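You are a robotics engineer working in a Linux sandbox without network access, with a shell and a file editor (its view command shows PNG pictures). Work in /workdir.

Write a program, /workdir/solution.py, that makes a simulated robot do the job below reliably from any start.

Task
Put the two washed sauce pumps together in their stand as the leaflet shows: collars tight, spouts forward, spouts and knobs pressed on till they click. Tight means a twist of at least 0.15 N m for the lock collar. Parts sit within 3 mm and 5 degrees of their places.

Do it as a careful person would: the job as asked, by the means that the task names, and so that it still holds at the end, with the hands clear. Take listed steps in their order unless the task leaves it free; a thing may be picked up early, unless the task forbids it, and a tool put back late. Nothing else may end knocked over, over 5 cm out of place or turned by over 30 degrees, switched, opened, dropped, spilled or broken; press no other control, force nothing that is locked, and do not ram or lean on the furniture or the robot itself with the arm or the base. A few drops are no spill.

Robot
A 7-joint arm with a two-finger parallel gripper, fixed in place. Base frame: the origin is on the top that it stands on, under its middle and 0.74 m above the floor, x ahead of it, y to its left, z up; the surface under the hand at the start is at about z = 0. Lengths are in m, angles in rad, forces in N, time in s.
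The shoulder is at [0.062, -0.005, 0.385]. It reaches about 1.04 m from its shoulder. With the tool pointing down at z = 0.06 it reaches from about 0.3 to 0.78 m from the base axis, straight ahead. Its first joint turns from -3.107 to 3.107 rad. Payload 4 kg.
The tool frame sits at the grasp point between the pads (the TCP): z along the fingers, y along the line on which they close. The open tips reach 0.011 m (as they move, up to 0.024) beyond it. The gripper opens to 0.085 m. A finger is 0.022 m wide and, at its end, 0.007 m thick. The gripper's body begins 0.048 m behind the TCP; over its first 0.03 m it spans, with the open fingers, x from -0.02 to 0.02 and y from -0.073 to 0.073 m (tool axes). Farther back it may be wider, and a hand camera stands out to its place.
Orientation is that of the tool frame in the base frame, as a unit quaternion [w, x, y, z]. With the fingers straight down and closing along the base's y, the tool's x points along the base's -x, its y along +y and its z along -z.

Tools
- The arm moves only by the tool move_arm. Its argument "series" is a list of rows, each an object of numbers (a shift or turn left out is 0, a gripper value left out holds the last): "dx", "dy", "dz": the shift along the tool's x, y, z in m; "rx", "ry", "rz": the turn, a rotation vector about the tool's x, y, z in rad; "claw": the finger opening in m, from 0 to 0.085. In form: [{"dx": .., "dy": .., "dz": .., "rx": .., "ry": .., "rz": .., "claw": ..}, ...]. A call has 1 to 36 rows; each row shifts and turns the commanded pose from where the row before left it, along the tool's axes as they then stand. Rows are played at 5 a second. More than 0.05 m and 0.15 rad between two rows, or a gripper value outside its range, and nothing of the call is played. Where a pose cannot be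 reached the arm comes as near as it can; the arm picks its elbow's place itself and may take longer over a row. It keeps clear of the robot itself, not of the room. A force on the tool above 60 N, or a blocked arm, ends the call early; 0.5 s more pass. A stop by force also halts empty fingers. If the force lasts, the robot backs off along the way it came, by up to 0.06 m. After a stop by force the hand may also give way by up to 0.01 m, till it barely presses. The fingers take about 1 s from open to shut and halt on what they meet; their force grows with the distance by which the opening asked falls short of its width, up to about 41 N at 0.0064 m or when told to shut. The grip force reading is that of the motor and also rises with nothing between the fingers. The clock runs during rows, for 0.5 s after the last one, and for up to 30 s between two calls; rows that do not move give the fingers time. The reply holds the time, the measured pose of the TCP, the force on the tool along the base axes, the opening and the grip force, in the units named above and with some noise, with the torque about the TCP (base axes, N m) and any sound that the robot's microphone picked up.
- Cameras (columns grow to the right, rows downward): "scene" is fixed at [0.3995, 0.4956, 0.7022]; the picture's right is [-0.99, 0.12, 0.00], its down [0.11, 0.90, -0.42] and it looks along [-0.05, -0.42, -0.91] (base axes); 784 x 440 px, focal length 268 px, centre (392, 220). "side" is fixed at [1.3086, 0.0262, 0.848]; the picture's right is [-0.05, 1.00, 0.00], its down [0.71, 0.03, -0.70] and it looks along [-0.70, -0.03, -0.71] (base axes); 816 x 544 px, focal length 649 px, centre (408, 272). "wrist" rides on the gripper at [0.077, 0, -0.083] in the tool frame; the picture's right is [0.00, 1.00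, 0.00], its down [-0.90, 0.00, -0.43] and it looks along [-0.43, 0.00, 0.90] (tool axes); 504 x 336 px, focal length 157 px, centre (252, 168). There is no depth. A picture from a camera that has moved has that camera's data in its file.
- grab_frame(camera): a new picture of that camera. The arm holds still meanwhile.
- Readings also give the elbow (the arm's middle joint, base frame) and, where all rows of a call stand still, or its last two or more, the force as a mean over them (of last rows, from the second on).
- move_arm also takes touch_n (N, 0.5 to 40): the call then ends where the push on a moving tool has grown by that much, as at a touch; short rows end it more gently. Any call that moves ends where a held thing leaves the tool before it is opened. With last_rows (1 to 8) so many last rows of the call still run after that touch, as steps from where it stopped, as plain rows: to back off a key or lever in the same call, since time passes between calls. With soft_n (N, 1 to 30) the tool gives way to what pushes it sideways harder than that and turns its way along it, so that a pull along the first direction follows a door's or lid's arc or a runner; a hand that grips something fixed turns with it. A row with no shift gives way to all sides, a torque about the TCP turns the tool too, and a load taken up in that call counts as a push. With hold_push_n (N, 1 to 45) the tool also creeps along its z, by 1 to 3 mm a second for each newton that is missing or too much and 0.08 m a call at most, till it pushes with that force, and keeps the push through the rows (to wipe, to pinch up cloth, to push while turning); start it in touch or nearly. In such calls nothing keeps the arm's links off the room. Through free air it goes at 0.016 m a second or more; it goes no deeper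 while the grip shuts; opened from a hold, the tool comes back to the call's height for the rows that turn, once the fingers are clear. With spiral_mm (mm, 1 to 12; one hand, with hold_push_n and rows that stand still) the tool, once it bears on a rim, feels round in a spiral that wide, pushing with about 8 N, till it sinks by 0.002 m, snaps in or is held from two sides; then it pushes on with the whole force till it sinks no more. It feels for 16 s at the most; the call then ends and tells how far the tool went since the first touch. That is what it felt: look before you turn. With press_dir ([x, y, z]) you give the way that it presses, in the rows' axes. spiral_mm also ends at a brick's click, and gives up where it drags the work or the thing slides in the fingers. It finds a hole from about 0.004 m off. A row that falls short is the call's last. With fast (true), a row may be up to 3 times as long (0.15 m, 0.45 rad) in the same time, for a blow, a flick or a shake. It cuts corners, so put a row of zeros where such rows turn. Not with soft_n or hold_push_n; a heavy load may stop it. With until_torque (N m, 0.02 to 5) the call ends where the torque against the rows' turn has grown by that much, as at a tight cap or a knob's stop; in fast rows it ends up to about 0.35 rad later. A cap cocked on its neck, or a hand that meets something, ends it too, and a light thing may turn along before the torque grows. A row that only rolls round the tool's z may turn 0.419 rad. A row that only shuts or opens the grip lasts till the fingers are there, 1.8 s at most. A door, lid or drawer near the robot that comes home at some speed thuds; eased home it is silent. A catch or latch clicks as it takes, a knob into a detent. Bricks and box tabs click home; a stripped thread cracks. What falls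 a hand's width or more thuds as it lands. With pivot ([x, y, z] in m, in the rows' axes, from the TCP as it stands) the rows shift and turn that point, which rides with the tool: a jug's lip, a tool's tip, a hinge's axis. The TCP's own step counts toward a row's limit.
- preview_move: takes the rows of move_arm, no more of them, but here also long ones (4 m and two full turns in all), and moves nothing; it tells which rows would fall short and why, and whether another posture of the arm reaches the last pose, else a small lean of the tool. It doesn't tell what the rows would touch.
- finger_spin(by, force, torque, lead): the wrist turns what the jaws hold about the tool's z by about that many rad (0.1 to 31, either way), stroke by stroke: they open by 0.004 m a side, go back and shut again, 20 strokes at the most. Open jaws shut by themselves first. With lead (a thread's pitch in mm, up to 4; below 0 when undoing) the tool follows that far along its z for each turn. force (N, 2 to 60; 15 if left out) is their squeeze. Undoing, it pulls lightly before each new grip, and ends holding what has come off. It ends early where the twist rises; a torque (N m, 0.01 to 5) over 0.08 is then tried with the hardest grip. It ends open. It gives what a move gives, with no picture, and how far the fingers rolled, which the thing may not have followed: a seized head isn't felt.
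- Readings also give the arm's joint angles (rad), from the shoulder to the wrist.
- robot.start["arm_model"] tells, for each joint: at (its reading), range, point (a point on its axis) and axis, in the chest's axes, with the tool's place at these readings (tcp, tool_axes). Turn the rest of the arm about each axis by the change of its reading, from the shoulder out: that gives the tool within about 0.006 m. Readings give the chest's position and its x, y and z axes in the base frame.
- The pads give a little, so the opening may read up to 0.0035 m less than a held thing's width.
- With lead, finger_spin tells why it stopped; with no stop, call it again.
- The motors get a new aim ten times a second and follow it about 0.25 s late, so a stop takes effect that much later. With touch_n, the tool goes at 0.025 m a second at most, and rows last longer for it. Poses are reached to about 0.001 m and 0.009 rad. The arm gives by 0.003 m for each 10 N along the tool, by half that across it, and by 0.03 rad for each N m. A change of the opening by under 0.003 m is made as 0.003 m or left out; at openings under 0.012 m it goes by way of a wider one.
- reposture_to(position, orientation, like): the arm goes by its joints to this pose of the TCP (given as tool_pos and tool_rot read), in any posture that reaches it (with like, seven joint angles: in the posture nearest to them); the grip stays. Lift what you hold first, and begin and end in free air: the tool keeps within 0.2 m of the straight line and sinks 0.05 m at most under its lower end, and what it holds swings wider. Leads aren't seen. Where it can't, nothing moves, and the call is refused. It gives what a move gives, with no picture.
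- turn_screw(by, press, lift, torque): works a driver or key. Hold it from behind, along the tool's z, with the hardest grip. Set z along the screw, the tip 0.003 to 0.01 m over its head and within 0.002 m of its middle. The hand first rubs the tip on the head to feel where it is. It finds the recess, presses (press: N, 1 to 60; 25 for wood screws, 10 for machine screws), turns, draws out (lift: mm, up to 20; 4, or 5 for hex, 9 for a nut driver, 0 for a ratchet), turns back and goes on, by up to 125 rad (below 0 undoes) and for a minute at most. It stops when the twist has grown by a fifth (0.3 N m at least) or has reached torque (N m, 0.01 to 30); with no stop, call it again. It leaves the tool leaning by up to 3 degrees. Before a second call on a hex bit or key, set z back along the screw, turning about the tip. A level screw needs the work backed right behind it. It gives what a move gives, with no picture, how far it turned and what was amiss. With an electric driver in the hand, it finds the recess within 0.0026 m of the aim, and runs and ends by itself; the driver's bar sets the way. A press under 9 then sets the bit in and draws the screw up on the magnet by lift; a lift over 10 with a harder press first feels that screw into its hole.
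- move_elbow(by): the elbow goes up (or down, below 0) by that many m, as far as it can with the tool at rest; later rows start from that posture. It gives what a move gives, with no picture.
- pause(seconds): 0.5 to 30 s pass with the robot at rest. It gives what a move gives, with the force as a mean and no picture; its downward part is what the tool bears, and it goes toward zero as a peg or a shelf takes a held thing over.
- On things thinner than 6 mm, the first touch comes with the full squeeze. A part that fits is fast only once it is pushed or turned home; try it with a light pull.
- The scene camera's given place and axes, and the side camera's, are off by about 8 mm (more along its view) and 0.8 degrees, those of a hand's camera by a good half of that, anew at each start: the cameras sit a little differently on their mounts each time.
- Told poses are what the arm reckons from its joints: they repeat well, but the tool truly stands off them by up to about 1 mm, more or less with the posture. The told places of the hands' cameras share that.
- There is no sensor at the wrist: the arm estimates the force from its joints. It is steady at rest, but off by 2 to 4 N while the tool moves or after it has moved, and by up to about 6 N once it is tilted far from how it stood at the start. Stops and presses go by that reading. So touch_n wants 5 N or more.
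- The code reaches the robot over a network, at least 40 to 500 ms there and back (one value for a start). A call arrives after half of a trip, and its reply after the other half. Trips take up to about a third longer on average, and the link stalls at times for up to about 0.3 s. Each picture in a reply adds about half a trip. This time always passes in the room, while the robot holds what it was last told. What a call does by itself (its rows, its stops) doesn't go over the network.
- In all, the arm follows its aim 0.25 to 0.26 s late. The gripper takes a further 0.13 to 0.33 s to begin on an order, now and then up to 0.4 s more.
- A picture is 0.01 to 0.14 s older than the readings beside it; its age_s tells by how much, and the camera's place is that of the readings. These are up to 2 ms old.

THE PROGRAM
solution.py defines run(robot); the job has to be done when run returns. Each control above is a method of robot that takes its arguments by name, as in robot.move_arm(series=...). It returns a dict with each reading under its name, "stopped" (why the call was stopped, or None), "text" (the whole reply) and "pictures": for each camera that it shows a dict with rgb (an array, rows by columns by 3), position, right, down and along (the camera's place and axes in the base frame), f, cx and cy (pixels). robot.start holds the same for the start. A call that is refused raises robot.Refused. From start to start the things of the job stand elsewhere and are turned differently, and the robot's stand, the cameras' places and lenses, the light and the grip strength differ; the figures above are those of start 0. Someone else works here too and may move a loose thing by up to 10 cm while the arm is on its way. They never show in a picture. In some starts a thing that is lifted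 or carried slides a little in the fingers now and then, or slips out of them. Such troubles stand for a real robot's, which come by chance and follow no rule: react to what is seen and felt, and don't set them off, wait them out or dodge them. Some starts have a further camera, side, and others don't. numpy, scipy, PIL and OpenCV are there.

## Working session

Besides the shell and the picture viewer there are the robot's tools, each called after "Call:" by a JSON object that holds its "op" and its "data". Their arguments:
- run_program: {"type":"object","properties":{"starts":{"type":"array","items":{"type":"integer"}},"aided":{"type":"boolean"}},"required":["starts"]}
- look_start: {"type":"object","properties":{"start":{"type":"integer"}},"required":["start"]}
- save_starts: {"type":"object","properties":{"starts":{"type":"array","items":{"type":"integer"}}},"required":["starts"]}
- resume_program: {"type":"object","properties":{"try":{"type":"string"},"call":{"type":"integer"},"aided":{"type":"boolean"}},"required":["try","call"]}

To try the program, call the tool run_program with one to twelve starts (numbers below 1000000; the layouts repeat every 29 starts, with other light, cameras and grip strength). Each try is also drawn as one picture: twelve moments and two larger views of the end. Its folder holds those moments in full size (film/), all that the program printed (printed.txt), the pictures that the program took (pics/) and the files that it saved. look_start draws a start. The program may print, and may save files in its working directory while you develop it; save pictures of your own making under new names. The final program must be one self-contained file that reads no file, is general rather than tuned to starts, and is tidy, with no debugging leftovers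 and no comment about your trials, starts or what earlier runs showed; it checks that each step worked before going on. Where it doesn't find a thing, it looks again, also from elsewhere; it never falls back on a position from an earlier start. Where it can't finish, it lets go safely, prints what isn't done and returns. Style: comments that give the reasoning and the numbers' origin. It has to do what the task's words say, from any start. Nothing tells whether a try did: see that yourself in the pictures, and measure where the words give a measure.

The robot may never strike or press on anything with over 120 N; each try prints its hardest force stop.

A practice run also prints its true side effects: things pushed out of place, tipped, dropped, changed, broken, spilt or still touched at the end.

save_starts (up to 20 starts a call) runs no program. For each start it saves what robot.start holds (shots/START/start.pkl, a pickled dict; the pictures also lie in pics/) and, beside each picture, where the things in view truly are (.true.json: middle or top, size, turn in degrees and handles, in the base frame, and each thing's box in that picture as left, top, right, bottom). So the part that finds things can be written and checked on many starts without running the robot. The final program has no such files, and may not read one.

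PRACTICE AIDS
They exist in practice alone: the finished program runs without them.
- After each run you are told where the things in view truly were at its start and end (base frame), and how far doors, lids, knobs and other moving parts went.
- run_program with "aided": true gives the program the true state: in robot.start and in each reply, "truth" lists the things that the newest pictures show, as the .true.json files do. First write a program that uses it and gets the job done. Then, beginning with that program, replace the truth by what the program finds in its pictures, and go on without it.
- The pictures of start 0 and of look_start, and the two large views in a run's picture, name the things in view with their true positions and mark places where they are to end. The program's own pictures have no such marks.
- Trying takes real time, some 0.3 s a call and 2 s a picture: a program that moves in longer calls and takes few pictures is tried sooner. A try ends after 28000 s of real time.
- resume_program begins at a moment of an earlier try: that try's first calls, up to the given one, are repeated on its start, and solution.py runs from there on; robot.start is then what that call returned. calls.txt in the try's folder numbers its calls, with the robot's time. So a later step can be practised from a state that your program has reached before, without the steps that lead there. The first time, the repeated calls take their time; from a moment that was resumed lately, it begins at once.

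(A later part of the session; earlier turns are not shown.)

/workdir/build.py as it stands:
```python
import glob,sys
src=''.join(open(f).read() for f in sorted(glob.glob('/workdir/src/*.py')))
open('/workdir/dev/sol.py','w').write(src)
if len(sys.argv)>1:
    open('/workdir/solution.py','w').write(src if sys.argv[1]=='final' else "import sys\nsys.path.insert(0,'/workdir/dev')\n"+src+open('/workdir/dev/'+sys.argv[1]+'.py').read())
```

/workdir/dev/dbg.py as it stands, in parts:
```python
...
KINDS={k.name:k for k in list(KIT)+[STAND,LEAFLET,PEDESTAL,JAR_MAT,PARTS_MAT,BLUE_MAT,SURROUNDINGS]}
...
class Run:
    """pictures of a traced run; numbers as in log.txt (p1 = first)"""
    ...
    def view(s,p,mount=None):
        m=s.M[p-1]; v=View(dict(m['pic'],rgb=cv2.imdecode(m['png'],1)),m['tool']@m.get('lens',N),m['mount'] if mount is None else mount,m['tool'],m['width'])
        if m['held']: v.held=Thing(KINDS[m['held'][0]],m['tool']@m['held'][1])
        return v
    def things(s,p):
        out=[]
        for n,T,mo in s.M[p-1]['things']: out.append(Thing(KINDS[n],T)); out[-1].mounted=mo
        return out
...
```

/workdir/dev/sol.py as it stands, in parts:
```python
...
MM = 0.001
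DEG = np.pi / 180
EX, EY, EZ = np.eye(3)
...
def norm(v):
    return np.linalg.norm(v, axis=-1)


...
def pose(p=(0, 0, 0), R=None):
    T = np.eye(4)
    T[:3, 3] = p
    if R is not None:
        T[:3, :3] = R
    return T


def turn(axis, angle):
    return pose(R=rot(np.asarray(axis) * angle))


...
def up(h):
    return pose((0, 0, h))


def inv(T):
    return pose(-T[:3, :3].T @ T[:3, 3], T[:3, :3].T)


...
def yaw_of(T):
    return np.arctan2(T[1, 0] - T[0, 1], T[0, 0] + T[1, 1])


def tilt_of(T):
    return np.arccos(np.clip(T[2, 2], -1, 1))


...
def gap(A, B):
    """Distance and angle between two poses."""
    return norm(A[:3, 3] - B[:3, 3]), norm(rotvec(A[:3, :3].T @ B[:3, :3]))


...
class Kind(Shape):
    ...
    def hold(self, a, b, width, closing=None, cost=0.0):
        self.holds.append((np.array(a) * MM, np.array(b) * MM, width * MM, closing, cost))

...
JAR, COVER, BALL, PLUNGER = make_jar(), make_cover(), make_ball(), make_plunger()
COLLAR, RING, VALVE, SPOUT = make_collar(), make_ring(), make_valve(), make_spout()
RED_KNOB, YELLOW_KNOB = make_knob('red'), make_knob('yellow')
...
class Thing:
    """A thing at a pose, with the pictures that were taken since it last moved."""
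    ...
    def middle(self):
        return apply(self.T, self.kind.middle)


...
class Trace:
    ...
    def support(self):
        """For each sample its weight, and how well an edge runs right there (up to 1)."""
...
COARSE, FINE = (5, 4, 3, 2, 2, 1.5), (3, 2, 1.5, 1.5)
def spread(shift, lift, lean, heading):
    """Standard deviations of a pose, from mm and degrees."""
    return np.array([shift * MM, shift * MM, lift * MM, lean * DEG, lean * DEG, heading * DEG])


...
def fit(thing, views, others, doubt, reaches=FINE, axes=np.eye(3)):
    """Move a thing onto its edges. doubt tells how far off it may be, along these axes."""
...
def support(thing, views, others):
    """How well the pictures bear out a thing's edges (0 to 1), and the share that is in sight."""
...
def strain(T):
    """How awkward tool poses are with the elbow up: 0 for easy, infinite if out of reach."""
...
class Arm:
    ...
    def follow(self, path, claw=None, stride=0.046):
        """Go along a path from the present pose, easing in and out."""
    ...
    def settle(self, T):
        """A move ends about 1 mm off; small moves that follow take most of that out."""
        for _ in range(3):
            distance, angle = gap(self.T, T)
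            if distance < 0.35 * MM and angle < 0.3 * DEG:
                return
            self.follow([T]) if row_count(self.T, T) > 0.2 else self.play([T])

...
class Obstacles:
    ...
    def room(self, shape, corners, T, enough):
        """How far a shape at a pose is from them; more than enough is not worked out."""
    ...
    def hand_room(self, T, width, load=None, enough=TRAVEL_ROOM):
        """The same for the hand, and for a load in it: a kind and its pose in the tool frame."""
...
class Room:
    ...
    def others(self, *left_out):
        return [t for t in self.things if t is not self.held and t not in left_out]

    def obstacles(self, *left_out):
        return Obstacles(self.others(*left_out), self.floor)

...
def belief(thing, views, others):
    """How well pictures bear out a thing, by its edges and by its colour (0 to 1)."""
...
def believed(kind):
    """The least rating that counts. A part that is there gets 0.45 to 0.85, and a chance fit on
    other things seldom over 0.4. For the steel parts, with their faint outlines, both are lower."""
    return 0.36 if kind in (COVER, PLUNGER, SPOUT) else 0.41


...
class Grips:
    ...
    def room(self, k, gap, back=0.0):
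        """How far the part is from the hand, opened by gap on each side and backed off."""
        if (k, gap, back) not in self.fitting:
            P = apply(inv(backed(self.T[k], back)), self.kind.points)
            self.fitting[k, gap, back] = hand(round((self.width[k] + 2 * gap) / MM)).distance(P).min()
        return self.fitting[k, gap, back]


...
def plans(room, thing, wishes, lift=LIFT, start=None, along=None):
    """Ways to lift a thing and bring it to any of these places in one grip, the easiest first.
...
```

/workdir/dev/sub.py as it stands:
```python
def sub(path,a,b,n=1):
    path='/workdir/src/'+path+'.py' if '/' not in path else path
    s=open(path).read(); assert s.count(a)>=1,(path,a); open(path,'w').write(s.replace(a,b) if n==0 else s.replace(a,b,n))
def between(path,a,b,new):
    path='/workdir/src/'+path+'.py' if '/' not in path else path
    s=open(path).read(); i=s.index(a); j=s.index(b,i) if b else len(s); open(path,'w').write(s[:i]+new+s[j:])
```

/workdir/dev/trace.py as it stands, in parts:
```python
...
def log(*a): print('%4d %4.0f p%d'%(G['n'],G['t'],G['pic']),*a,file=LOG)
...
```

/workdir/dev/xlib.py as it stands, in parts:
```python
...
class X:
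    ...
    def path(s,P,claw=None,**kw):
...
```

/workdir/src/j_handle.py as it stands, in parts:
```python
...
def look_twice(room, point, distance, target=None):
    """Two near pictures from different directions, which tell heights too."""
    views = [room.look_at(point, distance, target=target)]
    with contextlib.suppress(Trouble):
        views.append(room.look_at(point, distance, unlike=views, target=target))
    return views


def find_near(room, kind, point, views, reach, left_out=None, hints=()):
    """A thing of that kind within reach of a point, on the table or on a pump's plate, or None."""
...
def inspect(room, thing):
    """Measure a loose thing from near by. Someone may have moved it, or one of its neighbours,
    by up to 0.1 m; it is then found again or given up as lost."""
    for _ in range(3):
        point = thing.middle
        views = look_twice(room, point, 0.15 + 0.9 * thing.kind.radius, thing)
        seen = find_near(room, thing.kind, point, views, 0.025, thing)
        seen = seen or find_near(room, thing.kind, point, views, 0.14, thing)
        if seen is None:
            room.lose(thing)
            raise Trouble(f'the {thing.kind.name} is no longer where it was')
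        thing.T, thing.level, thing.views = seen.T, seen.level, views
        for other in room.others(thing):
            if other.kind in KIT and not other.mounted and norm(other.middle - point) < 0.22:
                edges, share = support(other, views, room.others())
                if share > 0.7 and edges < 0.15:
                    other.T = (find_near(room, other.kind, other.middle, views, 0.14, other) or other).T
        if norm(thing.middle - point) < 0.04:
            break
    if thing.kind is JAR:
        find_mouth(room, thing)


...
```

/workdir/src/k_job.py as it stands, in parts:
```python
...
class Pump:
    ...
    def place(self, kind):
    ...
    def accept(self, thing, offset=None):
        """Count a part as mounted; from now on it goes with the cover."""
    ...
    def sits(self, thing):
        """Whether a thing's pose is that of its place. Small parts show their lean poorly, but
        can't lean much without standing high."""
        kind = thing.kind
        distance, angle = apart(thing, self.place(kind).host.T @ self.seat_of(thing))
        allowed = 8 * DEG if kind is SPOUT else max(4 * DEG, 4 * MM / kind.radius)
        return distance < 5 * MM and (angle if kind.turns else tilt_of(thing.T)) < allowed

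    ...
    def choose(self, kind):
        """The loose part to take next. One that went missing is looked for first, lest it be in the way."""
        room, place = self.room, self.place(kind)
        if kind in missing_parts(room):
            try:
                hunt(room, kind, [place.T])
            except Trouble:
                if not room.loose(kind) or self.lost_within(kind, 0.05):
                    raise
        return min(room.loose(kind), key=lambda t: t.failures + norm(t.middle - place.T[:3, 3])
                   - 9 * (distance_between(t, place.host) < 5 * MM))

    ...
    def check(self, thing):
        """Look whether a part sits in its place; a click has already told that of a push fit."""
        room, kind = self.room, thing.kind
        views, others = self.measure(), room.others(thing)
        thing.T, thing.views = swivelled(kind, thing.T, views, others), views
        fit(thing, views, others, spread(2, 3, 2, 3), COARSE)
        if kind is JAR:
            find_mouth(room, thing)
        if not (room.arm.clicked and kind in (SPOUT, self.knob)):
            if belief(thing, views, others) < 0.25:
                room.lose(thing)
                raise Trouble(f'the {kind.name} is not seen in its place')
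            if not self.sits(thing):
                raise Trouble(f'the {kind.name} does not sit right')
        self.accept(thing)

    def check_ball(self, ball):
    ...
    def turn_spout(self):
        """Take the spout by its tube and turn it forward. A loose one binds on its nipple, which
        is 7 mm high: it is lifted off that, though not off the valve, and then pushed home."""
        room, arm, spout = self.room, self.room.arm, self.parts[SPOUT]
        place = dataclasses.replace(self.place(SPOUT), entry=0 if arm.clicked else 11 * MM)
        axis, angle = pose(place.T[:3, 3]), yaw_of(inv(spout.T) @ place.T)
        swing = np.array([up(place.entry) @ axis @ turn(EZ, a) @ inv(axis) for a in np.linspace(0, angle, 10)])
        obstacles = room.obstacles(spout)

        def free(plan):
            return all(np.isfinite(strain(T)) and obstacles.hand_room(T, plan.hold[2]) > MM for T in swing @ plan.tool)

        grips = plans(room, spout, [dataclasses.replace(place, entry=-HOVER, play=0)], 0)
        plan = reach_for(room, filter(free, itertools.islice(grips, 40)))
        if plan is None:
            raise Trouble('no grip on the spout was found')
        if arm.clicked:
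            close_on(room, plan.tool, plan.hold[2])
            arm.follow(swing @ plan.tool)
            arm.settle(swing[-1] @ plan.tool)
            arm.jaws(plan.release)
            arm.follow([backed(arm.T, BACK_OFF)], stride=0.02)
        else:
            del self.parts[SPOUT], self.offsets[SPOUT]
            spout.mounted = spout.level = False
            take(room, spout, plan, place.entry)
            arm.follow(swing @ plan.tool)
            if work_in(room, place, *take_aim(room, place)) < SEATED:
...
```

View /tmp/a.png

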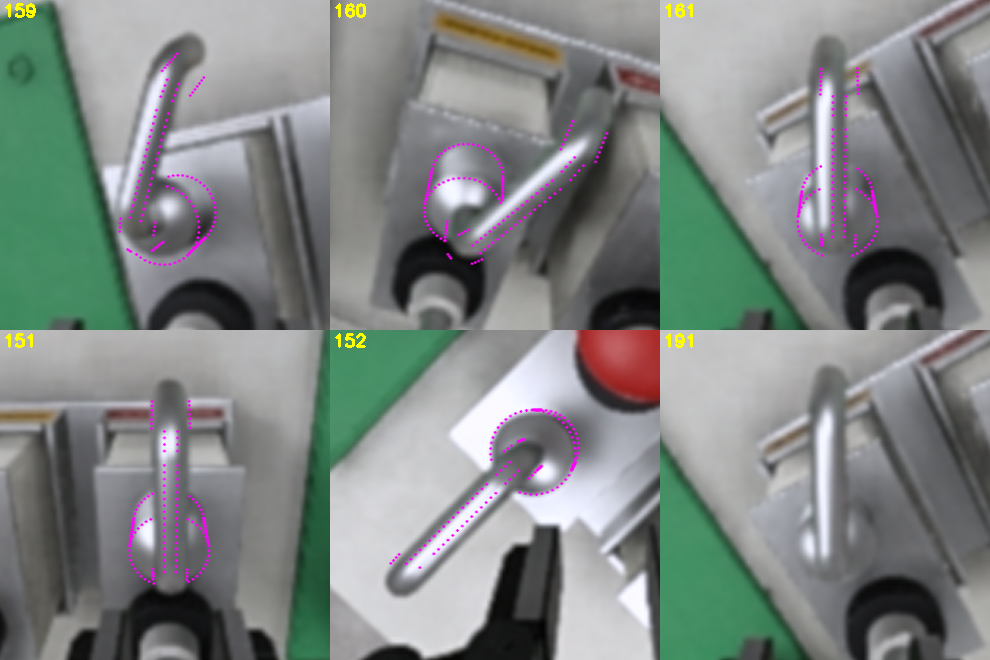

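```bash
cd /workdir && cat > /tmp/q.py <<'E'
from dbg import *
import re,sys
NAMES={'sauce jar':JAR,'pump cover':COVER,'valve ball':BALL,'pump plunger':PLUNGER,'lock collar':COLLAR,'portion ring':RING,'outlet valve':VALVE,'sauce spout':SPOUT,'ketchup knob':RED_KNOB,'mustard knob':YELLOW_KNOB}
for name in sys.argv[1:]:
  R=Run(name)
  for l in open(R.dir+'/log.txt'):
    m=re.search(r'p(\d+)  took (.*) \[(\S+) (\S+) (\S+)\] y',l); m2=re.search(r'p(\d+) !! take the (.*) was moved',l)
    if not (m or m2): continue
    p=int((m or m2).group(1)); kind=KINDS[(m or m2).group(2)]; T=R.things(p); v=R.view(p)
    t0=min([t for t in T if t.kind is kind],key=lambda t:norm(t.middle-v.tool[:3,3])); others=[t for t in T if t is not t0]
    views=[R.view(p-2),R.view(p-1)]; o=''
    tr=[np.array(x['centre']) for x in R.M[p-1]['truth'] if NAMES.get(x['name']) is kind and norm(x['centre']-t0.middle)<0.02]
    lev=kind.radius<0.03 or (kind is SPOUT and t0.middle[2]<0.1); res=[]
    for reaches in (FINE,COARSE):
        t=Thing(kind,t0.T); fit(t,views+[v]*2,others,spread(2,.1,.1,3) if lev else spread(2,1,2,3),reaches)
        e,s=support(t,[v],others); res.append((e,t.middle)); o+=' | e%.2f s%.2f mv%.1f t%.1f %s'%(e,s,gap(t.T,t0.T)[0]*1000,tilt_of(t.T)/DEG,np.round((t.middle-tr[0])*1000,1) if tr else '')
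    if norm(res[0][1]-res[1][1])>0.0005 or min(res[0][0],res[1][0])<0.3: print(name[-3:],p,kind.name,o)
E
dev/py /tmp/q.py 036_start191 036_start190 036_start194 036_start175 036_start200 036_start184 036_start173
```

```text
191 30 jar  | e0.73 s0.94 mv0.5 t0.3 [-0.8 -0.9 -0. ] | e0.74 s0.94 mv3.7 t2.3 [-2.5 -0.1 -0.1]
191 149 spout  | e0.19 s1.00 mv0.1 t0.9 [-3.1 -2.8 -0. ] | e0.54 s1.00 mv1.3 t7.0 [-1.9 -0.4 -0.5]
191 161 spout  | e0.16 s1.00 mv0.8 t1.3  | e0.47 s1.00 mv2.2 t6.8 
191 166 spout  | e0.16 s1.00 mv1.4 t1.9  | e0.45 s1.00 mv2.6 t4.1 
191 171 spout  | e0.16 s1.00 mv1.2 t2.0  | e0.28 s1.00 mv3.9 t4.2 
191 176 spout  | e0.15 s1.00 mv1.4 t1.5  | e0.21 s1.00 mv3.9 t4.4 
191 181 spout  | e0.15 s1.00 mv1.6 t2.0  | e0.48 s1.00 mv2.0 t4.9 
191 186 spout  | e0.16 s1.00 mv1.4 t1.3  | e0.23 s1.00 mv3.3 t4.5 
191 191 spout  | e0.19 s1.00 mv1.3 t2.1  | e0.49 s1.00 mv1.6 t5.8 
190 149 spout  | e0.50 s1.00 mv1.4 t2.9 [-0.5  0.7  0.4] | e0.50 s1.00 mv1.3 t4.4 [-0.2  0.7 -0.3]
194 145 spout  | e0.28 s1.00 mv1.0 t1.1 [-4.2 -1.3  0.2] | e0.51 s1.00 mv1.5 t5.9 [-2.5 -0.4 -0.5]
175 128 spout  | e0.23 s1.00 mv1.1 t3.1 [-0.5 -1.4 -0.2] | e0.47 s1.00 mv1.6 t5.2 [-0.3 -0.1  0.5]
200 138 spout  | e0.35 s1.00 mv1.3 t1.9 [-0.6 -1.7 -0.4] | e0.54 s1.00 mv1.1 t4.7 [ 0.3 -0.1 -0.2]
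184 130 spout  | e0.52 s1.00 mv1.7 t4.2  | e0.53 s1.00 mv1.5 t4.9 
173 143 spout  | e0.49 s1.00 mv1.5 t3.8 [-1.1 -0.9 -0. ] | e0.51 s1.00 mv1.1 t5.4 [-0.7 -0.7 -1.1]
```

```bash
cd /workdir && grep -h "accept spout" runs/03[4-6]_*/log.txt | awk '{for(i=1;i<=NF;i++) if($i ~ /^t[0-9]/) printf "%s ", $i}' | tr ' ' '\n' | sed 's/t//' | sort -n | tr '\n' ' '; echo; grep -h "RECOVER" runs/03[1-6]_*/log.txt | cut -d' ' -f1- | sed 's/.*RECOVER//' | sort | uniq -c
cat > /tmp/e.py <<'E'
import sys; sys.path.insert(0,'/workdir/dev')
from sub import *
sub('src/k_job.py','''        """Whether a thing's pose is that of its place. Small parts show their lean poorly, but
        can't lean much without standing high."""''','''        """Whether a thing's pose is that of its place. Small parts show their lean poorly, but
        can't lean much without standing high. A loose spout hangs by up to 8 degrees."""''')
sub('src/k_job.py','allowed = 8 * DEG if kind is SPOUT','allowed = 11 * DEG if kind is SPOUT')
sub('src/k_job.py','''        if not (room.arm.clicked and kind in (SPOUT, self.knob)):
''','''        clicked = room.arm.clicked and kind in (SPOUT, self.knob)
        if not clicked:
''')
sub('src/k_job.py','''does not sit right')
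        self.accept(thing)
''','''does not sit right')
        self.accept(thing, inv(self.parts[COVER].T) @ thing.T if kind is SPOUT and not clicked else None)
''')
between('src/k_job.py','''        axis, angle = pose(place.T''','''        grips = plans(room, spout''','''        angles, obstacles = np.linspace(yaw_of(self.offsets[SPOUT]), 0, 10), room.obstacles(spout)

        def swing(plan):
            return [up(place.entry) @ place.T @ turn(EZ, angle) @ inv(plan.part) @ plan.tool for angle in angles]

        def free(plan):
            return all(np.isfinite(strain(T)) and obstacles.hand_room(T, plan.hold[2]) > MM for T in swing(plan))

''')
sub('src/k_job.py','''            arm.follow(swing @ plan.tool)
            arm.settle(swing[-1] @ plan.tool)''','''            arm.follow(swing(plan))
            arm.settle(swing(plan)[-1])''')
sub('src/k_job.py','''            arm.follow(swing @ plan.tool)
            if work_in''','''            arm.follow(swing(plan))
            if work_in''')
sub('src/k_job.py','''        """The loose part to take next. One that went missing is looked for first, lest it be in the way."""''',
'''        """The loose part to take next: the nearest, or its twin after two tries in vain. One that
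        went missing is looked for first, lest it be in the way."""''')
sub('src/k_job.py','key=lambda t: t.failures + norm','key=lambda t: t.failures // 2 + norm')
sub('src/j_handle.py','''    for _ in range(3):
        point = thing.middle
        views = look_twice(room, point, 0.15 + 0.9 * thing.kind.radius, thing)
        seen = find_near(room, thing.kind, point, views, 0.025, thing)
        seen = seen or find_near(room, thing.kind, point, views, 0.14, thing)
''','''    def rating(sighting):
        return belief(sighting, views, room.others(thing)) if sighting else 0

    for _ in range(3):
        point = thing.middle
        views = look_twice(room, point, 0.15 + 0.9 * thing.kind.radius, thing)
        seen = find_near(room, thing.kind, point, views, 0.025, thing)
        # Where it was moved along itself, some of its edges still fit at the old place.
        if rating(seen) < believed(thing.kind) + 0.12:
            farther = find_near(room, thing.kind, point, views, 0.14, thing)
            seen = farther if rating(farther) > rating(seen) + 0.08 else seen
''')
E
python3 /tmp/e.py && cat dev/sub.py && python3 build.py && grep -n -A32 "def turn_spout" src/k_job.py
```

```text
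0.8 0.8 1.0 1.0 1.2 1.2 1.2 1.3 1.4 1.4 1.4 1.4 1.5 1.5 1.5 1.6 1.6 1.6 1.6 1.6 1.6 1.7 1.7 1.7 1.8 1.9 2.0 2.0 2.1 2.3 2.4 2.5 2.5 2.7 3.3 3.3 3.5 3.6 3.7 3.7 3.9 4.0 4.4 4.4 4.4 4.4 4.5 4.5 4.6 4.6 4.7 4.7 4.8 5.0 5.3 5.8 5.9 6.4 6.5 6.6 6.6 6.7 6.7 6.8 6.8 7.5 
      2  a pose was out of reach
      2  no cover was found
      2  no ring was found
      2  the arm's joints would run into their stops
      1  the cover is no longer where it was
      6  the cover would not go in
      4  the fingers missed the part
      1  the hand met something on its way in
      8  the part slipped out of the fingers
      2  the ring is no longer where it was
      1  the ring was moved
      5  the spout is not forward and clicked on
      6  the spout was moved
def sub(path,a,b,n=1):
    path='/workdir/src/'+path+'.py' if '/' not in path else path
    s=open(path).read(); assert s.count(a)>=1,(path,a); open(path,'w').write(s.replace(a,b) if n==0 else s.replace(a,b,n))
def between(path,a,b,new):
    path='/workdir/src/'+path+'.py' if '/' not in path else path
    s=open(path).read(); i=s.index(a); j=s.index(b,i) if b else len(s); open(path,'w').write(s[:i]+new+s[j:])
277:    def turn_spout(self):
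278-        """Take the spout by its tube and turn it forward. A loose one binds on its nipple, which
279-        is 7 mm high: it is lifted off that, though not off the valve, and then pushed home."""
280-        room, arm, spout = self.room, self.room.arm, self.parts[SPOUT]
281-        place = dataclasses.replace(self.place(SPOUT), entry=0 if arm.clicked else 11 * MM)
282-        angles, obstacles = np.linspace(yaw_of(self.offsets[SPOUT]), 0, 10), room.obstacles(spout)
283-
284-        def swing(plan):
285-            return [up(place.entry) @ place.T @ turn(EZ, angle) @ inv(plan.part) @ plan.tool for angle in angles]
286-
287-        def free(plan):
288-            return all(np.isfinite(strain(T)) and obstacles.hand_room(T, plan.hold[2]) > MM for T in swing(plan))
289-
290-        grips = plans(room, spout, [dataclasses.replace(place, entry=-HOVER, play=0)], 0)
291-        plan = reach_for(room, filter(free, itertools.islice(grips, 40)))
292-        if plan is None:
293-            raise Trouble('no grip on the spout was found')
294-        if arm.clicked:
295-            close_on(room, plan.tool, plan.hold[2])
296-            arm.follow(swing(plan))
297-            arm.settle(swing(plan)[-1])
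298-            arm.jaws(plan.release)
299-            arm.follow([backed(arm.T, BACK_OFF)], stride=0.02)
300-        else:
301-            del self.parts[SPOUT], self.offsets[SPOUT]
302-            spout.mounted = spout.level = False
303-            take(room, spout, plan, place.entry)
304-            arm.follow(swing(plan))
305-            if work_in(room, place, *take_aim(room, place)) < SEATED:
306-                arm.press(PUSHES)
307-            let_go(room, plan.release)
308-        self.check(spout)
309-
```

```bash
cd /workdir && python3 build.py trace; rm -rf runs/0[0-2][0-9]_*/pics 2>/dev/null; df -h /workdir | tail -1; free -m
```

```text
/dev/vda        252G  5.1G   77G   7% /
               total        used        free      shared  buff/cache   available
Mem:            3987         390        3197          13         645        3596
Swap:              0           0           0
```

Call:
{"op": "run_program", "data": {"starts": [203,176,177,178,209,181,183,185], "aided": true}}

```text
start 203: the program ran to its end; ended at 1272 s after 900 calls; force stops 0; side effects: none; picture: runs/037_start203/film.png
truly, at the start (base frame, m): sauce jar middle [0.313, -0.343, 0.06], turned -44.0 degrees; pump cover middle [0.16, -0.207, 0.055], turned 79.0 degrees; valve ball middle [0.518, 0.449, 0.009], turned -45.0 degrees; pump plunger middle [0.542, 0.203, 0.077], turned -135.0 degrees; portion ring middle [0.618, -0.052, 0.008], turned 85.0 degrees; outlet valve middle [0.722, 0.09, 0.019], turned 140.0 degrees; sauce jar middle [0.433, -0.141, 0.062], turned 31.0 degrees; pump cover middle [0.307, -0.024, 0.063], turned -115.0 degrees; valve ball middle [0.506, 0.222, 0.017], turned -67.0 degrees; pump plunger middle [0.584, 0.245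, 0.077], turned -135.0 degrees; portion ring middle [0.39, 0.079, 0.008], turned -1.0 degrees; outlet valve middle [0.807, 0.073, 0.011], turned -91.0 degrees; lock collar middle [0.712, 0.147, 0.017], turned -135.0 degrees; ketchup knob middle [0.764, 0.198, 0.021], turned -135.0 degrees; sauce spout middle [0.628, 0.281, 0.04], turned 45.0 degrees; lock collar middle [0.677, 0.212, 0.017], turned -179.0 degrees
truly, at the end (base frame, m): sauce jar middle [0.527, 0.052, 0.062], turned 44.0 degrees; pump cover middle [0.527, 0.052, 0.081], turned 45.0 degrees; valve ball middle [0.515, 0.064, 0.041], turned -71.0 degrees; pump plunger middle [0.445, -0.004, 0.123], turned 157.0 degrees; portion ring middle [0.513, 0.065, 0.149], turned -8.0 degrees; outlet valve middle [0.481, -0.04, 0.131], turned 90.0 degrees; sauce jar middle [0.457, -0.016, 0.062], turned 44.0 degrees; pump cover middle [0.457, -0.016, 0.081], turned 45.0 degrees; valve ball middle [0.445, -0.003, 0.041], turned 70.0 degrees; pump plunger middle [0.513, 0.065, 0.123], turned 161.0 degrees; portion ring middle [0.445, -0.004, 0.149], turned -147.0 degrees; outlet valve middle [0.55, 0.029, 0.132], turned -11.0 degrees; lock collar middle [0.445, -0.003, 0.132], turned -167.0 degrees; ketchup knob middle [0.445, -0.004, 0.195], turned 175.0 degrees; sauce spout middle [0.498, -0.057, 0.152], turned 45.0 degrees; lock collar middle [0.514, 0.065, 0.132], turned 33.0 degrees
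Both pumps are assembled.

start 176: the program ran to its end; ended at 2085 s after 1132 calls; force stops 1, the hardest at 60 N; side effects: none; picture: runs/037_start176/film.png
truly, at the start (base frame, m): sauce jar middle [0.323, -0.813, 0.058], turned -80.0 degrees; pump cover middle [0.529, -0.478, 0.055], turned -77.0 degrees; valve ball middle [0.331, -0.183, 0.017], turned -15.0 degrees; pump plunger middle [0.29, -0.223, 0.077], turned -90.0 degrees; portion ring middle [0.268, -0.366, 0.008], turned 52.0 degrees; outlet valve middle [0.558, -0.315, 0.011], turned 74.0 degrees; sauce jar middle [0.487, -0.802, 0.061], turned -69.0 degrees; pump cover middle [0.318, -0.604, 0.063], turned 84.0 degrees; valve ball middle [0.559, -0.003, 0.009], turned -104.0 degrees; pump plunger middle [0.29, -0.164, 0.077], turned -90.0 degrees; portion ring middle [0.309, -0.095, 0.016], turned -32.0 degrees; outlet valve middle [0.355, -0.269, 0.011], turned 128.0 degrees; lock collar middle [0.45, -0.143, 0.017], turned -90.0 degrees; ketchup knob middle [0.45, -0.07, 0.021], turned -90.0 degrees; sauce spout middle [0.427, -0.014, 0.015], turned 121.0 degrees; lock collar middle [0.378, -0.137, 0.017], turned -90.0 degrees
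truly, at the end (base frame, m): sauce jar middle [0.384, -0.342, 0.062], turned -90.0 degrees; pump cover middle [0.386, -0.439, 0.081], turned 90.0 degrees; valve ball middle [0.369, -0.439, 0.041], turned 107.0 degrees; pump plunger middle [0.368, -0.44, 0.123], turned -106.0 degrees; portion ring middle [0.368, -0.439, 0.149], turned 21.0 degrees; outlet valve middle [0.418, -0.362, 0.14], turned -24.0 degrees; sauce jar middle [0.386, -0.439, 0.062], turned -90.0 degrees; pump cover middle [0.391, -0.343, 0.09], turned 55.0 degrees; valve ball middle [0.376, -0.333, 0.05], turned 37.0 degrees; pump plunger middle [0.376, -0.333, 0.132], turned 37.0 degrees; portion ring middle [0.377, -0.332, 0.158], turned 138.0 degrees; outlet valve middle [0.419, -0.439, 0.131], turned 83.0 degrees; lock collar middle [0.376, -0.332, 0.141], turned 25.0 degrees; ketchup knob middle [0.368, -0.44, 0.195], turned 130.0 degrees; sauce spout middle [0.443, -0.44, 0.152], turned 90.0 degrees; lock collar middle [0.368, -0.439, 0.132], turned 133.0 degrees
Trying again, as the arm was stopped (stopped in row 4: the force on the tool passed its limit at 60 N (the readings are from after the stop); the commanded pose is now the measured one).
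Trying again, as the spout is no longer where it was.
Trying again, as no spout was found.
Stopped, as no spout was found. Not done: spout forward and pressed on (yellow knob pump), centred at the end (red knob pump), centred at the end (yellow knob pump).

start 177: the program ran to its end; ended at 1485 s after 1035 calls; force stops 0; side effects: none; picture: runs/037_start177/film.png
truly, at the start (base frame, m): sauce jar middle [0.839, -0.134, 0.062], turned -115.0 degrees; pump cover middle [0.731, -0.429, 0.029], turned 124.0 degrees; valve ball middle [0.635, 0.099, 0.009], turned 37.0 degrees; pump plunger middle [0.363, 0.047, 0.077], turned -45.0 degrees; portion ring middle [0.416, -0.011, 0.008], turned 86.0 degrees; outlet valve middle [0.639, 0.044, 0.011], turned 159.0 degrees; sauce jar middle [0.71, -0.017, 0.06], turned 138.0 degrees; pump cover middle [0.682, -0.221, 0.063], turned -70.0 degrees; valve ball middle [0.412, -0.073, 0.009], turned 21.0 degrees; pump plunger middle [0.321, 0.089, 0.077], turned -45.0 degrees; portion ring middle [0.583, 0.164, 0.008], turned 52.0 degrees; outlet valve middle [0.257, 0.161, 0.019], turned -45.0 degrees; lock collar middle [0.419, 0.217, 0.017], turned -45.0 degrees; ketchup knob middle [0.368, 0.269, 0.021], turned -45.0 degrees; sauce spout middle [0.284, 0.133, 0.04], turned 135.0 degrees; lock collar middle [0.364, 0.17, 0.017], turned -45.0 degrees
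truly, at the end (base frame, m): sauce jar middle [0.514, 0.03, 0.062], turned -45.0 degrees; pump cover middle [0.513, 0.03, 0.081], turned 135.0 degrees; valve ball middle [0.501, 0.018, 0.041], turned -168.0 degrees; pump plunger middle [0.57, -0.051, 0.123], turned -61.0 degrees; portion ring middle [0.57, -0.05, 0.149], turned -94.0 degrees; outlet valve middle [0.606, -0.015, 0.131], turned 169.0 degrees; sauce jar middle [0.583, -0.038, 0.062], turned 135.0 degrees; pump cover middle [0.583, -0.038, 0.081], turned 135.0 degrees; valve ball middle [0.57, -0.052, 0.041], turned -35.0 degrees; pump plunger middle [0.5, 0.018, 0.123], turned 140.0 degrees; portion ring middle [0.501, 0.018, 0.149], turned 23.0 degrees; outlet valve middle [0.536, 0.053, 0.131], turned 18.0 degrees; lock collar middle [0.5, 0.017, 0.132], turned 102.0 degrees; ketchup knob middle [0.57, -0.051, 0.195], turned -101.0 degrees; sauce spout middle [0.623, 0.002, 0.152], turned 134.0 degrees; lock collar middle [0.57, -0.051, 0.132], turned -157.0 degrees
Trying again, as the part slipped out of the fingers.
Both pumps are assembled.

start 178: the program ran to its end; ended at 1292 s after 852 calls; force stops 0; side effects: none; picture: runs/037_start178/film.png
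truly, at the start (base frame, m): sauce jar middle [0.726, -0.152, 0.062], turned 34.0 degrees; pump cover middle [0.738, -0.382, 0.055], turned -35.0 degrees; valve ball middle [0.617, 0.053, 0.009], turned -52.0 degrees; pump plunger middle [0.327, 0.012, 0.077], turned -45.0 degrees; portion ring middle [0.544, 0.132, 0.008], turned 109.0 degrees; outlet valve middle [0.358, 0.338, 0.007], turned 45.0 degrees; sauce jar middle [0.67, -0.012, 0.059], turned 26.0 degrees; pump cover middle [0.576, -0.212, 0.063], turned 130.0 degrees; valve ball middle [0.463, 0.156, 0.017], turned -51.0 degrees; pump plunger middle [0.286, 0.054, 0.077], turned -45.0 degrees; portion ring middle [0.216, 0.132, 0.016], turned 111.0 degrees; outlet valve middle [0.563, 0.069, 0.011], turned 93.0 degrees; lock collar middle [0.384, 0.182, 0.017], turned -45.0 degrees; ketchup knob middle [0.295, 0.18, 0.021], turned -41.0 degrees; sauce spout middle [0.249, 0.098, 0.04], turned 135.0 degrees; lock collar middle [0.329, 0.135, 0.017], turned -45.0 degrees
truly, at the end (base frame, m): sauce jar middle [0.479, -0.004, 0.062], turned 135.0 degrees; pump cover middle [0.479, -0.003, 0.081], turned 135.0 degrees; valve ball middle [0.536, -0.085, 0.041], turned 109.0 degrees; pump plunger middle [0.535, -0.085, 0.123], turned -78.0 degrees; portion ring middle [0.535, -0.085, 0.149], turned 46.0 degrees; outlet valve middle [0.502, 0.02, 0.131], turned -174.0 degrees; sauce jar middle [0.548, -0.072, 0.062], turned 135.0 degrees; pump cover middle [0.548, -0.073, 0.081], turned 136.0 degrees; valve ball middle [0.468, -0.017, 0.041], turned 175.0 degrees; pump plunger middle [0.466, -0.017, 0.123], turned -82.0 degrees; portion ring middle [0.467, -0.017, 0.149], turned -36.0 degrees;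 outlet valve middle [0.571, -0.05, 0.131], turned 83.0 degrees; lock collar middle [0.467, -0.016, 0.132], turned 75.0 degrees; ketchup knob middle [0.535, -0.085, 0.195], turned -104.0 degrees; sauce spout middle [0.588, -0.032, 0.152], turned 136.0 degrees; lock collar middle [0.535, -0.085, 0.132], turned 128.0 degrees
Both pumps are assembled.

start 209: the program ran to its end; ended at 1513 s after 953 calls; force stops 0; side effects: none; picture: runs/037_start209/film.png
truly, at the start (base frame, m): sauce jar middle [0.856, -0.201, 0.06], turned 3.0 degrees; pump cover middle [0.769, -0.355, 0.055], turned 158.0 degrees; valve ball middle [0.563, 0.139, 0.009], turned -54.0 degrees; pump plunger middle [0.379, 0.036, 0.077], turned -41.0 degrees; portion ring middle [0.248, 0.19, 0.013], turned -150.0 degrees; outlet valve middle [0.675, 0.094, 0.011], turned -10.0 degrees; sauce jar middle [0.779, -0.069, 0.062], turned -17.0 degrees; pump cover middle [0.616, -0.185, 0.063], turned 139.0 degrees; valve ball middle [0.712, 0.114, 0.009], turned -7.0 degrees; pump plunger middle [0.334, 0.074, 0.077], turned -41.0 degrees; portion ring middle [0.432, -0.04, 0.008], turned 123.0 degrees; outlet valve middle [0.448, 0.046, 0.007], turned 51.0 degrees; lock collar middle [0.423, 0.21, 0.017], turned -41.0 degrees; ketchup knob middle [0.367, 0.257, 0.021], turned -41.0 degrees; sauce spout middle [0.295, 0.115, 0.04], turned 139.0 degrees; lock collar middle [0.371, 0.159, 0.017], turned -41.0 degrees
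truly, at the end (base frame, m): sauce jar middle [0.515, 0.031, 0.062], turned -45.0 degrees; pump cover middle [0.515, 0.032, 0.081], turned 136.0 degrees; valve ball middle [0.572, -0.049, 0.041], turned -71.0 degrees; pump plunger middle [0.571, -0.05, 0.123], turned -55.0 degrees; portion ring middle [0.503, 0.019, 0.149], turned 10.0 degrees; outlet valve middle [0.607, -0.014, 0.131], turned -113.0 degrees; sauce jar middle [0.583, -0.037, 0.062], turned 135.0 degrees; pump cover middle [0.584, -0.037, 0.081], turned 135.0 degrees; valve ball middle [0.503, 0.019, 0.041], turned 90.0 degrees; pump plunger middle [0.502, 0.019, 0.123], turned 142.0 degrees; portion ring middle [0.571, -0.05, 0.149], turned 103.0 degrees; outlet valve middle [0.538, 0.055, 0.131], turned 79.0 degrees; lock collar middle [0.502, 0.019, 0.132], turned -69.0 degrees; ketchup knob middle [0.571, -0.05, 0.195], turned -167.0 degrees; sauce spout middle [0.624, 0.004, 0.152], turned 135.0 degrees; lock collar middle [0.571, -0.049, 0.132], turned 132.0 degrees
Both pumps are assembled.

start 181: the program ran to its end; ended at 1346 s after 889 calls; force stops 0; side effects: none; picture: runs/037_start181/film.png
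truly, at the start (base frame, m): sauce jar middle [0.851, -0.244, 0.059], turned -26.0 degrees; pump cover middle [0.617, -0.419, 0.055], turned -165.0 degrees; valve ball middle [0.492, 0.308, 0.009], turned -160.0 degrees; pump plunger middle [0.363, 0.047, 0.077], turned -45.0 degrees; portion ring middle [0.508, 0.252, 0.016], turned -159.0 degrees; outlet valve middle [0.464, -0.1, 0.011], turned -169.0 degrees; sauce jar middle [0.652, 0.104, 0.054], turned -152.0 degrees; pump cover middle [0.637, -0.165, 0.063], turned 130.0 degrees; valve ball middle [0.156, 0.223, 0.009], turned 90.0 degrees; pump plunger middle [0.321, 0.089, 0.077], turned -45.0 degrees; portion ring middle [0.196, 0.254, 0.008], turned 52.0 degrees; outlet valve middle [0.419, -0.052, 0.011], turned -167.0 degrees; lock collar middle [0.419, 0.217, 0.017], turned -45.0 degrees; ketchup knob middle [0.368, 0.269, 0.021], turned -45.0 degrees; sauce spout middle [0.293, 0.361, 0.013], turned 75.0 degrees; lock collar middle [0.364, 0.17, 0.017], turned -45.0 degrees
truly, at the end (base frame, m): sauce jar middle [0.515, 0.031, 0.062], turned -45.0 degrees; pump cover middle [0.515, 0.032, 0.081], turned 136.0 degrees; valve ball middle [0.571, -0.05, 0.041], turned 18.0 degrees; pump plunger middle [0.57, -0.051, 0.123], turned -68.0 degrees; portion ring middle [0.571, -0.051, 0.149], turned 74.0 degrees; outlet valve middle [0.607, -0.015, 0.131], turned 109.0 degrees; sauce jar middle [0.583, -0.037, 0.062], turned -45.0 degrees; pump cover middle [0.583, -0.038, 0.081], turned 135.0 degrees; valve ball middle [0.502, 0.019, 0.041], turned 131.0 degrees; pump plunger middle [0.502, 0.019, 0.123], turned 134.0 degrees; portion ring middle [0.502, 0.019, 0.149], turned -13.0 degrees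; outlet valve middle [0.538, 0.056, 0.131], turned -3.0 degrees; lock collar middle [0.502, 0.019, 0.132], turned 130.0 degrees; ketchup knob middle [0.57, -0.051, 0.195], turned -106.0 degrees; sauce spout middle [0.554, 0.073, 0.152], turned 136.0 degrees; lock collar middle [0.571, -0.051, 0.132], turned -163.0 degrees
Trying again, as the part slipped out of the fingers.
Both pumps are assembled.

start 183: the program ran to its end; ended at 394 s after 285 calls; force stops 0; side effects: none; picture: runs/037_start183/film.png
truly, at the start (base frame, m): sauce jar middle [0.792, 0.078, 0.058], turned 48.0 degrees; pump cover middle [0.757, -0.288, 0.063], turned 41.0 degrees; valve ball middle [0.507, -0.061, 0.009], turned 154.0 degrees; pump plunger middle [0.433, 0.048, 0.077], turned -45.0 degrees; portion ring middle [0.631, 0.223, 0.012], turned -83.0 degrees; outlet valve middle [0.374, 0.349, 0.011], turned -44.0 degrees; sauce jar middle [0.944, -0.265, 0.054], turned 113.0 degrees; pump cover middle [0.704, -0.149, 0.063], turned 133.0 degrees; valve ball middle [0.528, 0.359, 0.009], turned 130.0 degrees; pump plunger middle [0.392, 0.089, 0.077], turned -45.0 degrees; portion ring middle [0.582, 0.271, 0.013], turned -55.0 degrees; outlet valve middle [0.545, 0.083, 0.011], turned -55.0 degrees; lock collar middle [0.49, 0.217, 0.017], turned -45.0 degrees; ketchup knob middle [0.438, 0.269, 0.021], turned -45.0 degrees; sauce spout middle [0.227, 0.21, 0.013], turned 1.0 degrees; lock collar middle [0.435, 0.171, 0.017], turned -45.0 degrees
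truly, at the end (base frame, m): sauce jar middle [0.653, -0.037, 0.062], turned 135.0 degrees; pump cover middle [0.757, -0.288, 0.063], turned 41.0 degrees; valve ball middle [0.507, -0.061, 0.009], turned 154.0 degrees; pump plunger middle [0.433, 0.048, 0.077], turned -45.0 degrees; portion ring middle [0.631, 0.223, 0.012], turned -83.0 degrees; outlet valve middle [0.374, 0.349, 0.011], turned -44.0 degrees; sauce jar middle [0.96, -0.323, 0.054], turned 117.0 degrees; pump cover middle [0.704, -0.149, 0.063], turned 133.0 degrees; valve ball middle [0.528, 0.359, 0.009], turned 130.0 degrees; pump plunger middle [0.392, 0.089, 0.077], turned -45.0 degrees; portion ring middle [0.582, 0.271, 0.013], turned -55.0 degrees; outlet valve middle [0.545, 0.083, 0.011], turned -55.0 degrees; lock collar middle [0.49, 0.217, 0.017], turned -45.0 degrees; ketchup knob middle [0.438, 0.269, 0.021], turned -45.0 degrees; sauce spout middle [0.227, 0.21, 0.013], turned 1.0 degrees; lock collar middle [0.435, 0.171, 0.017], turned -45.0 degrees
Trying again, as the part slipped out of the fingers.
Trying again, as no grip on the jar was found.
Trying again, as no grip on the jar was found.
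Trying again, as no grip on the jar was found.
Trying again, as no grip on the jar was found.
Trying again, as no grip on the jar was found.
Stopped, as no grip on the jar was found. Not done: jar in place (yellow knob pump), cover in place (red knob pump), cover in place (yellow knob pump), ball in place (red knob pump), ball in place (yellow knob pump), plunger in place (red knob pump), plunger in place (yellow knob pump), collar in place (red knob pump), collar tight (red knob pump), centred (red knob pump), collar in place (yellow knob pump), collar tight (yellow knob pump), centred (yellow knob pump), ring in place (red knob pump), ring in place (yellow knob pump), red knob in place (red knob pump), knob pressed on (red knob pump), yellow knob in place (yellow knob pump), knob pressed on (yellow knob pump), valve in place (red knob pump), valve in place (yellow knob pump), spout forward and pressed on (red knob pump), spout forward and pressed on (yellow knob pump), centred at the end (red knob pump), centred at the end (yellow knob pump).

start 185: the program ran to its end; ended at 1604 s after 1151 calls; force stops 0; side effects: none; picture: runs/037_start185/film.png
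truly, at the start (base frame, m): sauce jar middle [0.715, -0.4, 0.054], turned -51.0 degrees; pump cover middle [0.718, -0.265, 0.063], turned 135.0 degrees; valve ball middle [0.142, 0.136, 0.009], turned -59.0 degrees; pump plunger middle [0.363, 0.048, 0.077], turned -45.0 degrees; portion ring middle [0.391, -0.036, 0.008], turned 81.0 degrees; outlet valve middle [0.66, 0.105, 0.011], turned 53.0 degrees; sauce jar middle [0.705, -0.078, 0.062], turned -101.0 degrees; pump cover middle [0.904, -0.152, 0.063], turned -52.0 degrees; valve ball middle [0.318, 0.324, 0.009], turned -67.0 degrees; pump plunger middle [0.321, 0.089, 0.077], turned -45.0 degrees; portion ring middle [0.609, 0.192, 0.008], turned -117.0 degrees; outlet valve middle [0.305, 0.405, 0.011], turned -24.0 degrees; lock collar middle [0.419, 0.217, 0.017], turned -45.0 degrees; ketchup knob middle [0.368, 0.269, 0.021], turned -45.0 degrees; sauce spout middle [0.256, 0.214, 0.018], turned 159.0 degrees; lock collar middle [0.364, 0.171, 0.017], turned -45.0 degrees
truly, at the end (base frame, m): sauce jar middle [0.515, 0.031, 0.062], turned -45.0 degrees; pump cover middle [0.583, -0.037, 0.081], turned 134.0 degrees; valve ball middle [0.503, 0.019, 0.041], turned -166.0 degrees; pump plunger middle [0.57, -0.05, 0.123], turned -84.0 degrees; portion ring middle [0.57, -0.05, 0.149], turned -137.0 degrees; outlet valve middle [0.607, -0.014, 0.131], turned 9.0 degrees; sauce jar middle [0.583, -0.037, 0.062], turned -45.0 degrees; pump cover middle [0.515, 0.031, 0.081], turned 135.0 degrees; valve ball middle [0.571, -0.048, 0.041], turned 116.0 degrees; pump plunger middle [0.502, 0.018, 0.123], turned 104.0 degrees; portion ring middle [0.502, 0.018, 0.149], turned 146.0 degrees; outlet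 valve middle [0.538, 0.055, 0.131], turned 34.0 degrees; lock collar middle [0.503, 0.019, 0.132], turned 102.0 degrees; ketchup knob middle [0.57, -0.05, 0.195], turned -108.0 degrees; sauce spout middle [0.624, 0.003, 0.152], turned 136.0 degrees; lock collar middle [0.57, -0.049, 0.132], turned 162.0 degrees
Trying again, as the part slipped out of the fingers.
Trying again, as the part slipped out of the fingers.
Trying again, as the part slipped out of the fingers.
Both pumps are assembled.
```

```bash
cd /workdir; cut -c1-170 runs/037_start183/log.txt | sed -n '12,34p'; echo; awk '/spout forward and pressed on yel/{f=1} f' runs/037_start176/log.txt | cut -c1-170 | head -30; grep -n "60 N" runs/037_start176/moves.txt | cut -c1-50
```

```text
  96  148 p21  accept jar [653.5 -37.3 61.7] y-135 t1.0 err[0.5 -0.3 -0.3] rel [0.5 -1.2 -0.3] -179.7 b0.69
  96  148 p21 == jar in place yel  real 274
 103  159 p22  raised [-8.9 -72.9 49.1] tool [-0.4 0.1 0.0]
 107  162 p23  seen jar [944.3 -265.7 54.0] y-158 t0.6 err[0.3 -0.7 0.0] b0.65
 110  170 p23  raised [20.1 40.0 24.1] tool [0.0 -0.4 -0.1]
 113  173 p23  raised [24.0 38.1 16.0] tool [0.1 0.1 -0.3]
 115  175 p23  plan 18.0 w3 lean 60/60 open 25/15 -> jar mat rest t0
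 123  186 p24 !! take the part slipped out of the fingers
 123  186 p24 RECOVER the part slipped out of the fingers
 144  212 p28  raised [-1.9 -60.2 42.0] tool [0.3 -0.1 1.0]
 224  297 p48  hunted ['jar [960.2 -323.9 53.5] y-154 t1.1 err[0.2 -0.9 -0.5]']
 231  311 p49  raised [-10.9 -57.9 25.1] tool [-0.1 0.4 0.9]
 235  314 p50  seen jar [959.7 -323.3 54.1] y-153 t0.3 err[-0.3 -0.3 0.1] b0.66
 235  314 p50  no plan
 235  314 p50 MAKE ROOM
 243  324 p52  seen jar [960.2 -323.4 53.7] y-153 t0.4 err[0.2 -0.4 -0.3] b0.66
 243  324 p52  no plan
 243  324 p52 MAKE ROOM
 243  324 p52 !! make_room no grip on the jar was found
 243  324 p52 RECOVER no grip on the jar was found
 251  336 p54  seen jar [960.0 -323.4 53.6] y-153 t0.4 err[0.0 -0.4 -0.4] b0.67
 251  336 p54  no plan
 251  336 p54 MAKE ROOM

 850 1490 p130 == spout forward and pressed on yel  real 1661
 858 1504 p132  seen spout [242.2 69.3 13.1] y114 t107.7 b0.56
 860 1516 p132  plan 14.0 w30 lean 48/61 open 52/42 -> cover rest t1
 868 1529 p133  took spout [242.2 69.4 13.1] y114 t107.7 moved [-0.0 0.1 0.0] w29.9
 868 1529 p133  way 44 foot [45, 33, 31, 38, 50, 63, 135, 198, 177]
 872 1537 p134  inhand spout [436.8 -360.5 207.4] y-47 t2.7 d [-0.1 0.0 0.4] [-0.9  1.7  0.6] s0.53
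 872 1537 p134  aim mouth [0.7 0.6 21.0] seat [0.7 0.6 0.0]
 875 1541 p135  inhand spout [436.0 -360.5 207.3] y-46 t1.3 d [-0.3 -0.0 0.5] [ 0.1  0.6 -0.1] s0.52
 875 1541 p135  aim mouth [0.4 0.2 21.0] seat [0.4 0.2 -0.0]
 880 1549 p135  short 0.0 off [-0.4 0.6]
 890 1561 p137  seen spout [438.2 -359.3 152.5] y-46 t2.9 b0.59
 896 1571 p139  measured cover [386.7 -341.9 81.7] y0 t0.7 err[-0.3 0.1 0.7] off[1.0 -1.0]
 896 1571 p139  accept spout [438.2 -359.5 152.2] y-46 t3.6 rel [0.4 -1.7 0.8] -45.7 b0.55
 898 1577 p139  plan 0.3 w11 lean 4/1 open 33/23 -> cover
 906 1589 p140  took spout [438.3 -359.3 152.2] y-45 t3.6 moved [0.1 0.2 -0.0] w10.9
 909 1594 p141  inhand spout [443.0 -342.2 161.8] y0 t0.4 d [-0.2 -0.1 -0.0] [-0.   0.3 -0.4] s0.31
 909 1594 p141  aim mouth [-0.2 -0.4 11.0] seat [-0.2 -0.4 0.0]
 912 1599 p141  short 0.1 off [0.5 -0.3]
 915 1606 p141 HEARD snap
 915 1606 p141 RECOVER the arm was stopped (stopped in row 4: the force on the tool passed its limit at 60 N (the readings are from after the stop); the commanded pose is
 938 1657 p145 !! inspect the spout is no longer where it was
 938 1657 p145 RECOVER the spout is no longer where it was
1034 1853 p169 !! hunt no spout was found
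1034 1853 p169 RECOVER no spout was found
1130 2054 p193 !! hunt no spout was found
1130 2054 p193 RECOVER no spout was found
1132 2085 p193 end real 2273
651:915 1606.0 move_arm 4  [429.4 -342.7 177.0] F 
```

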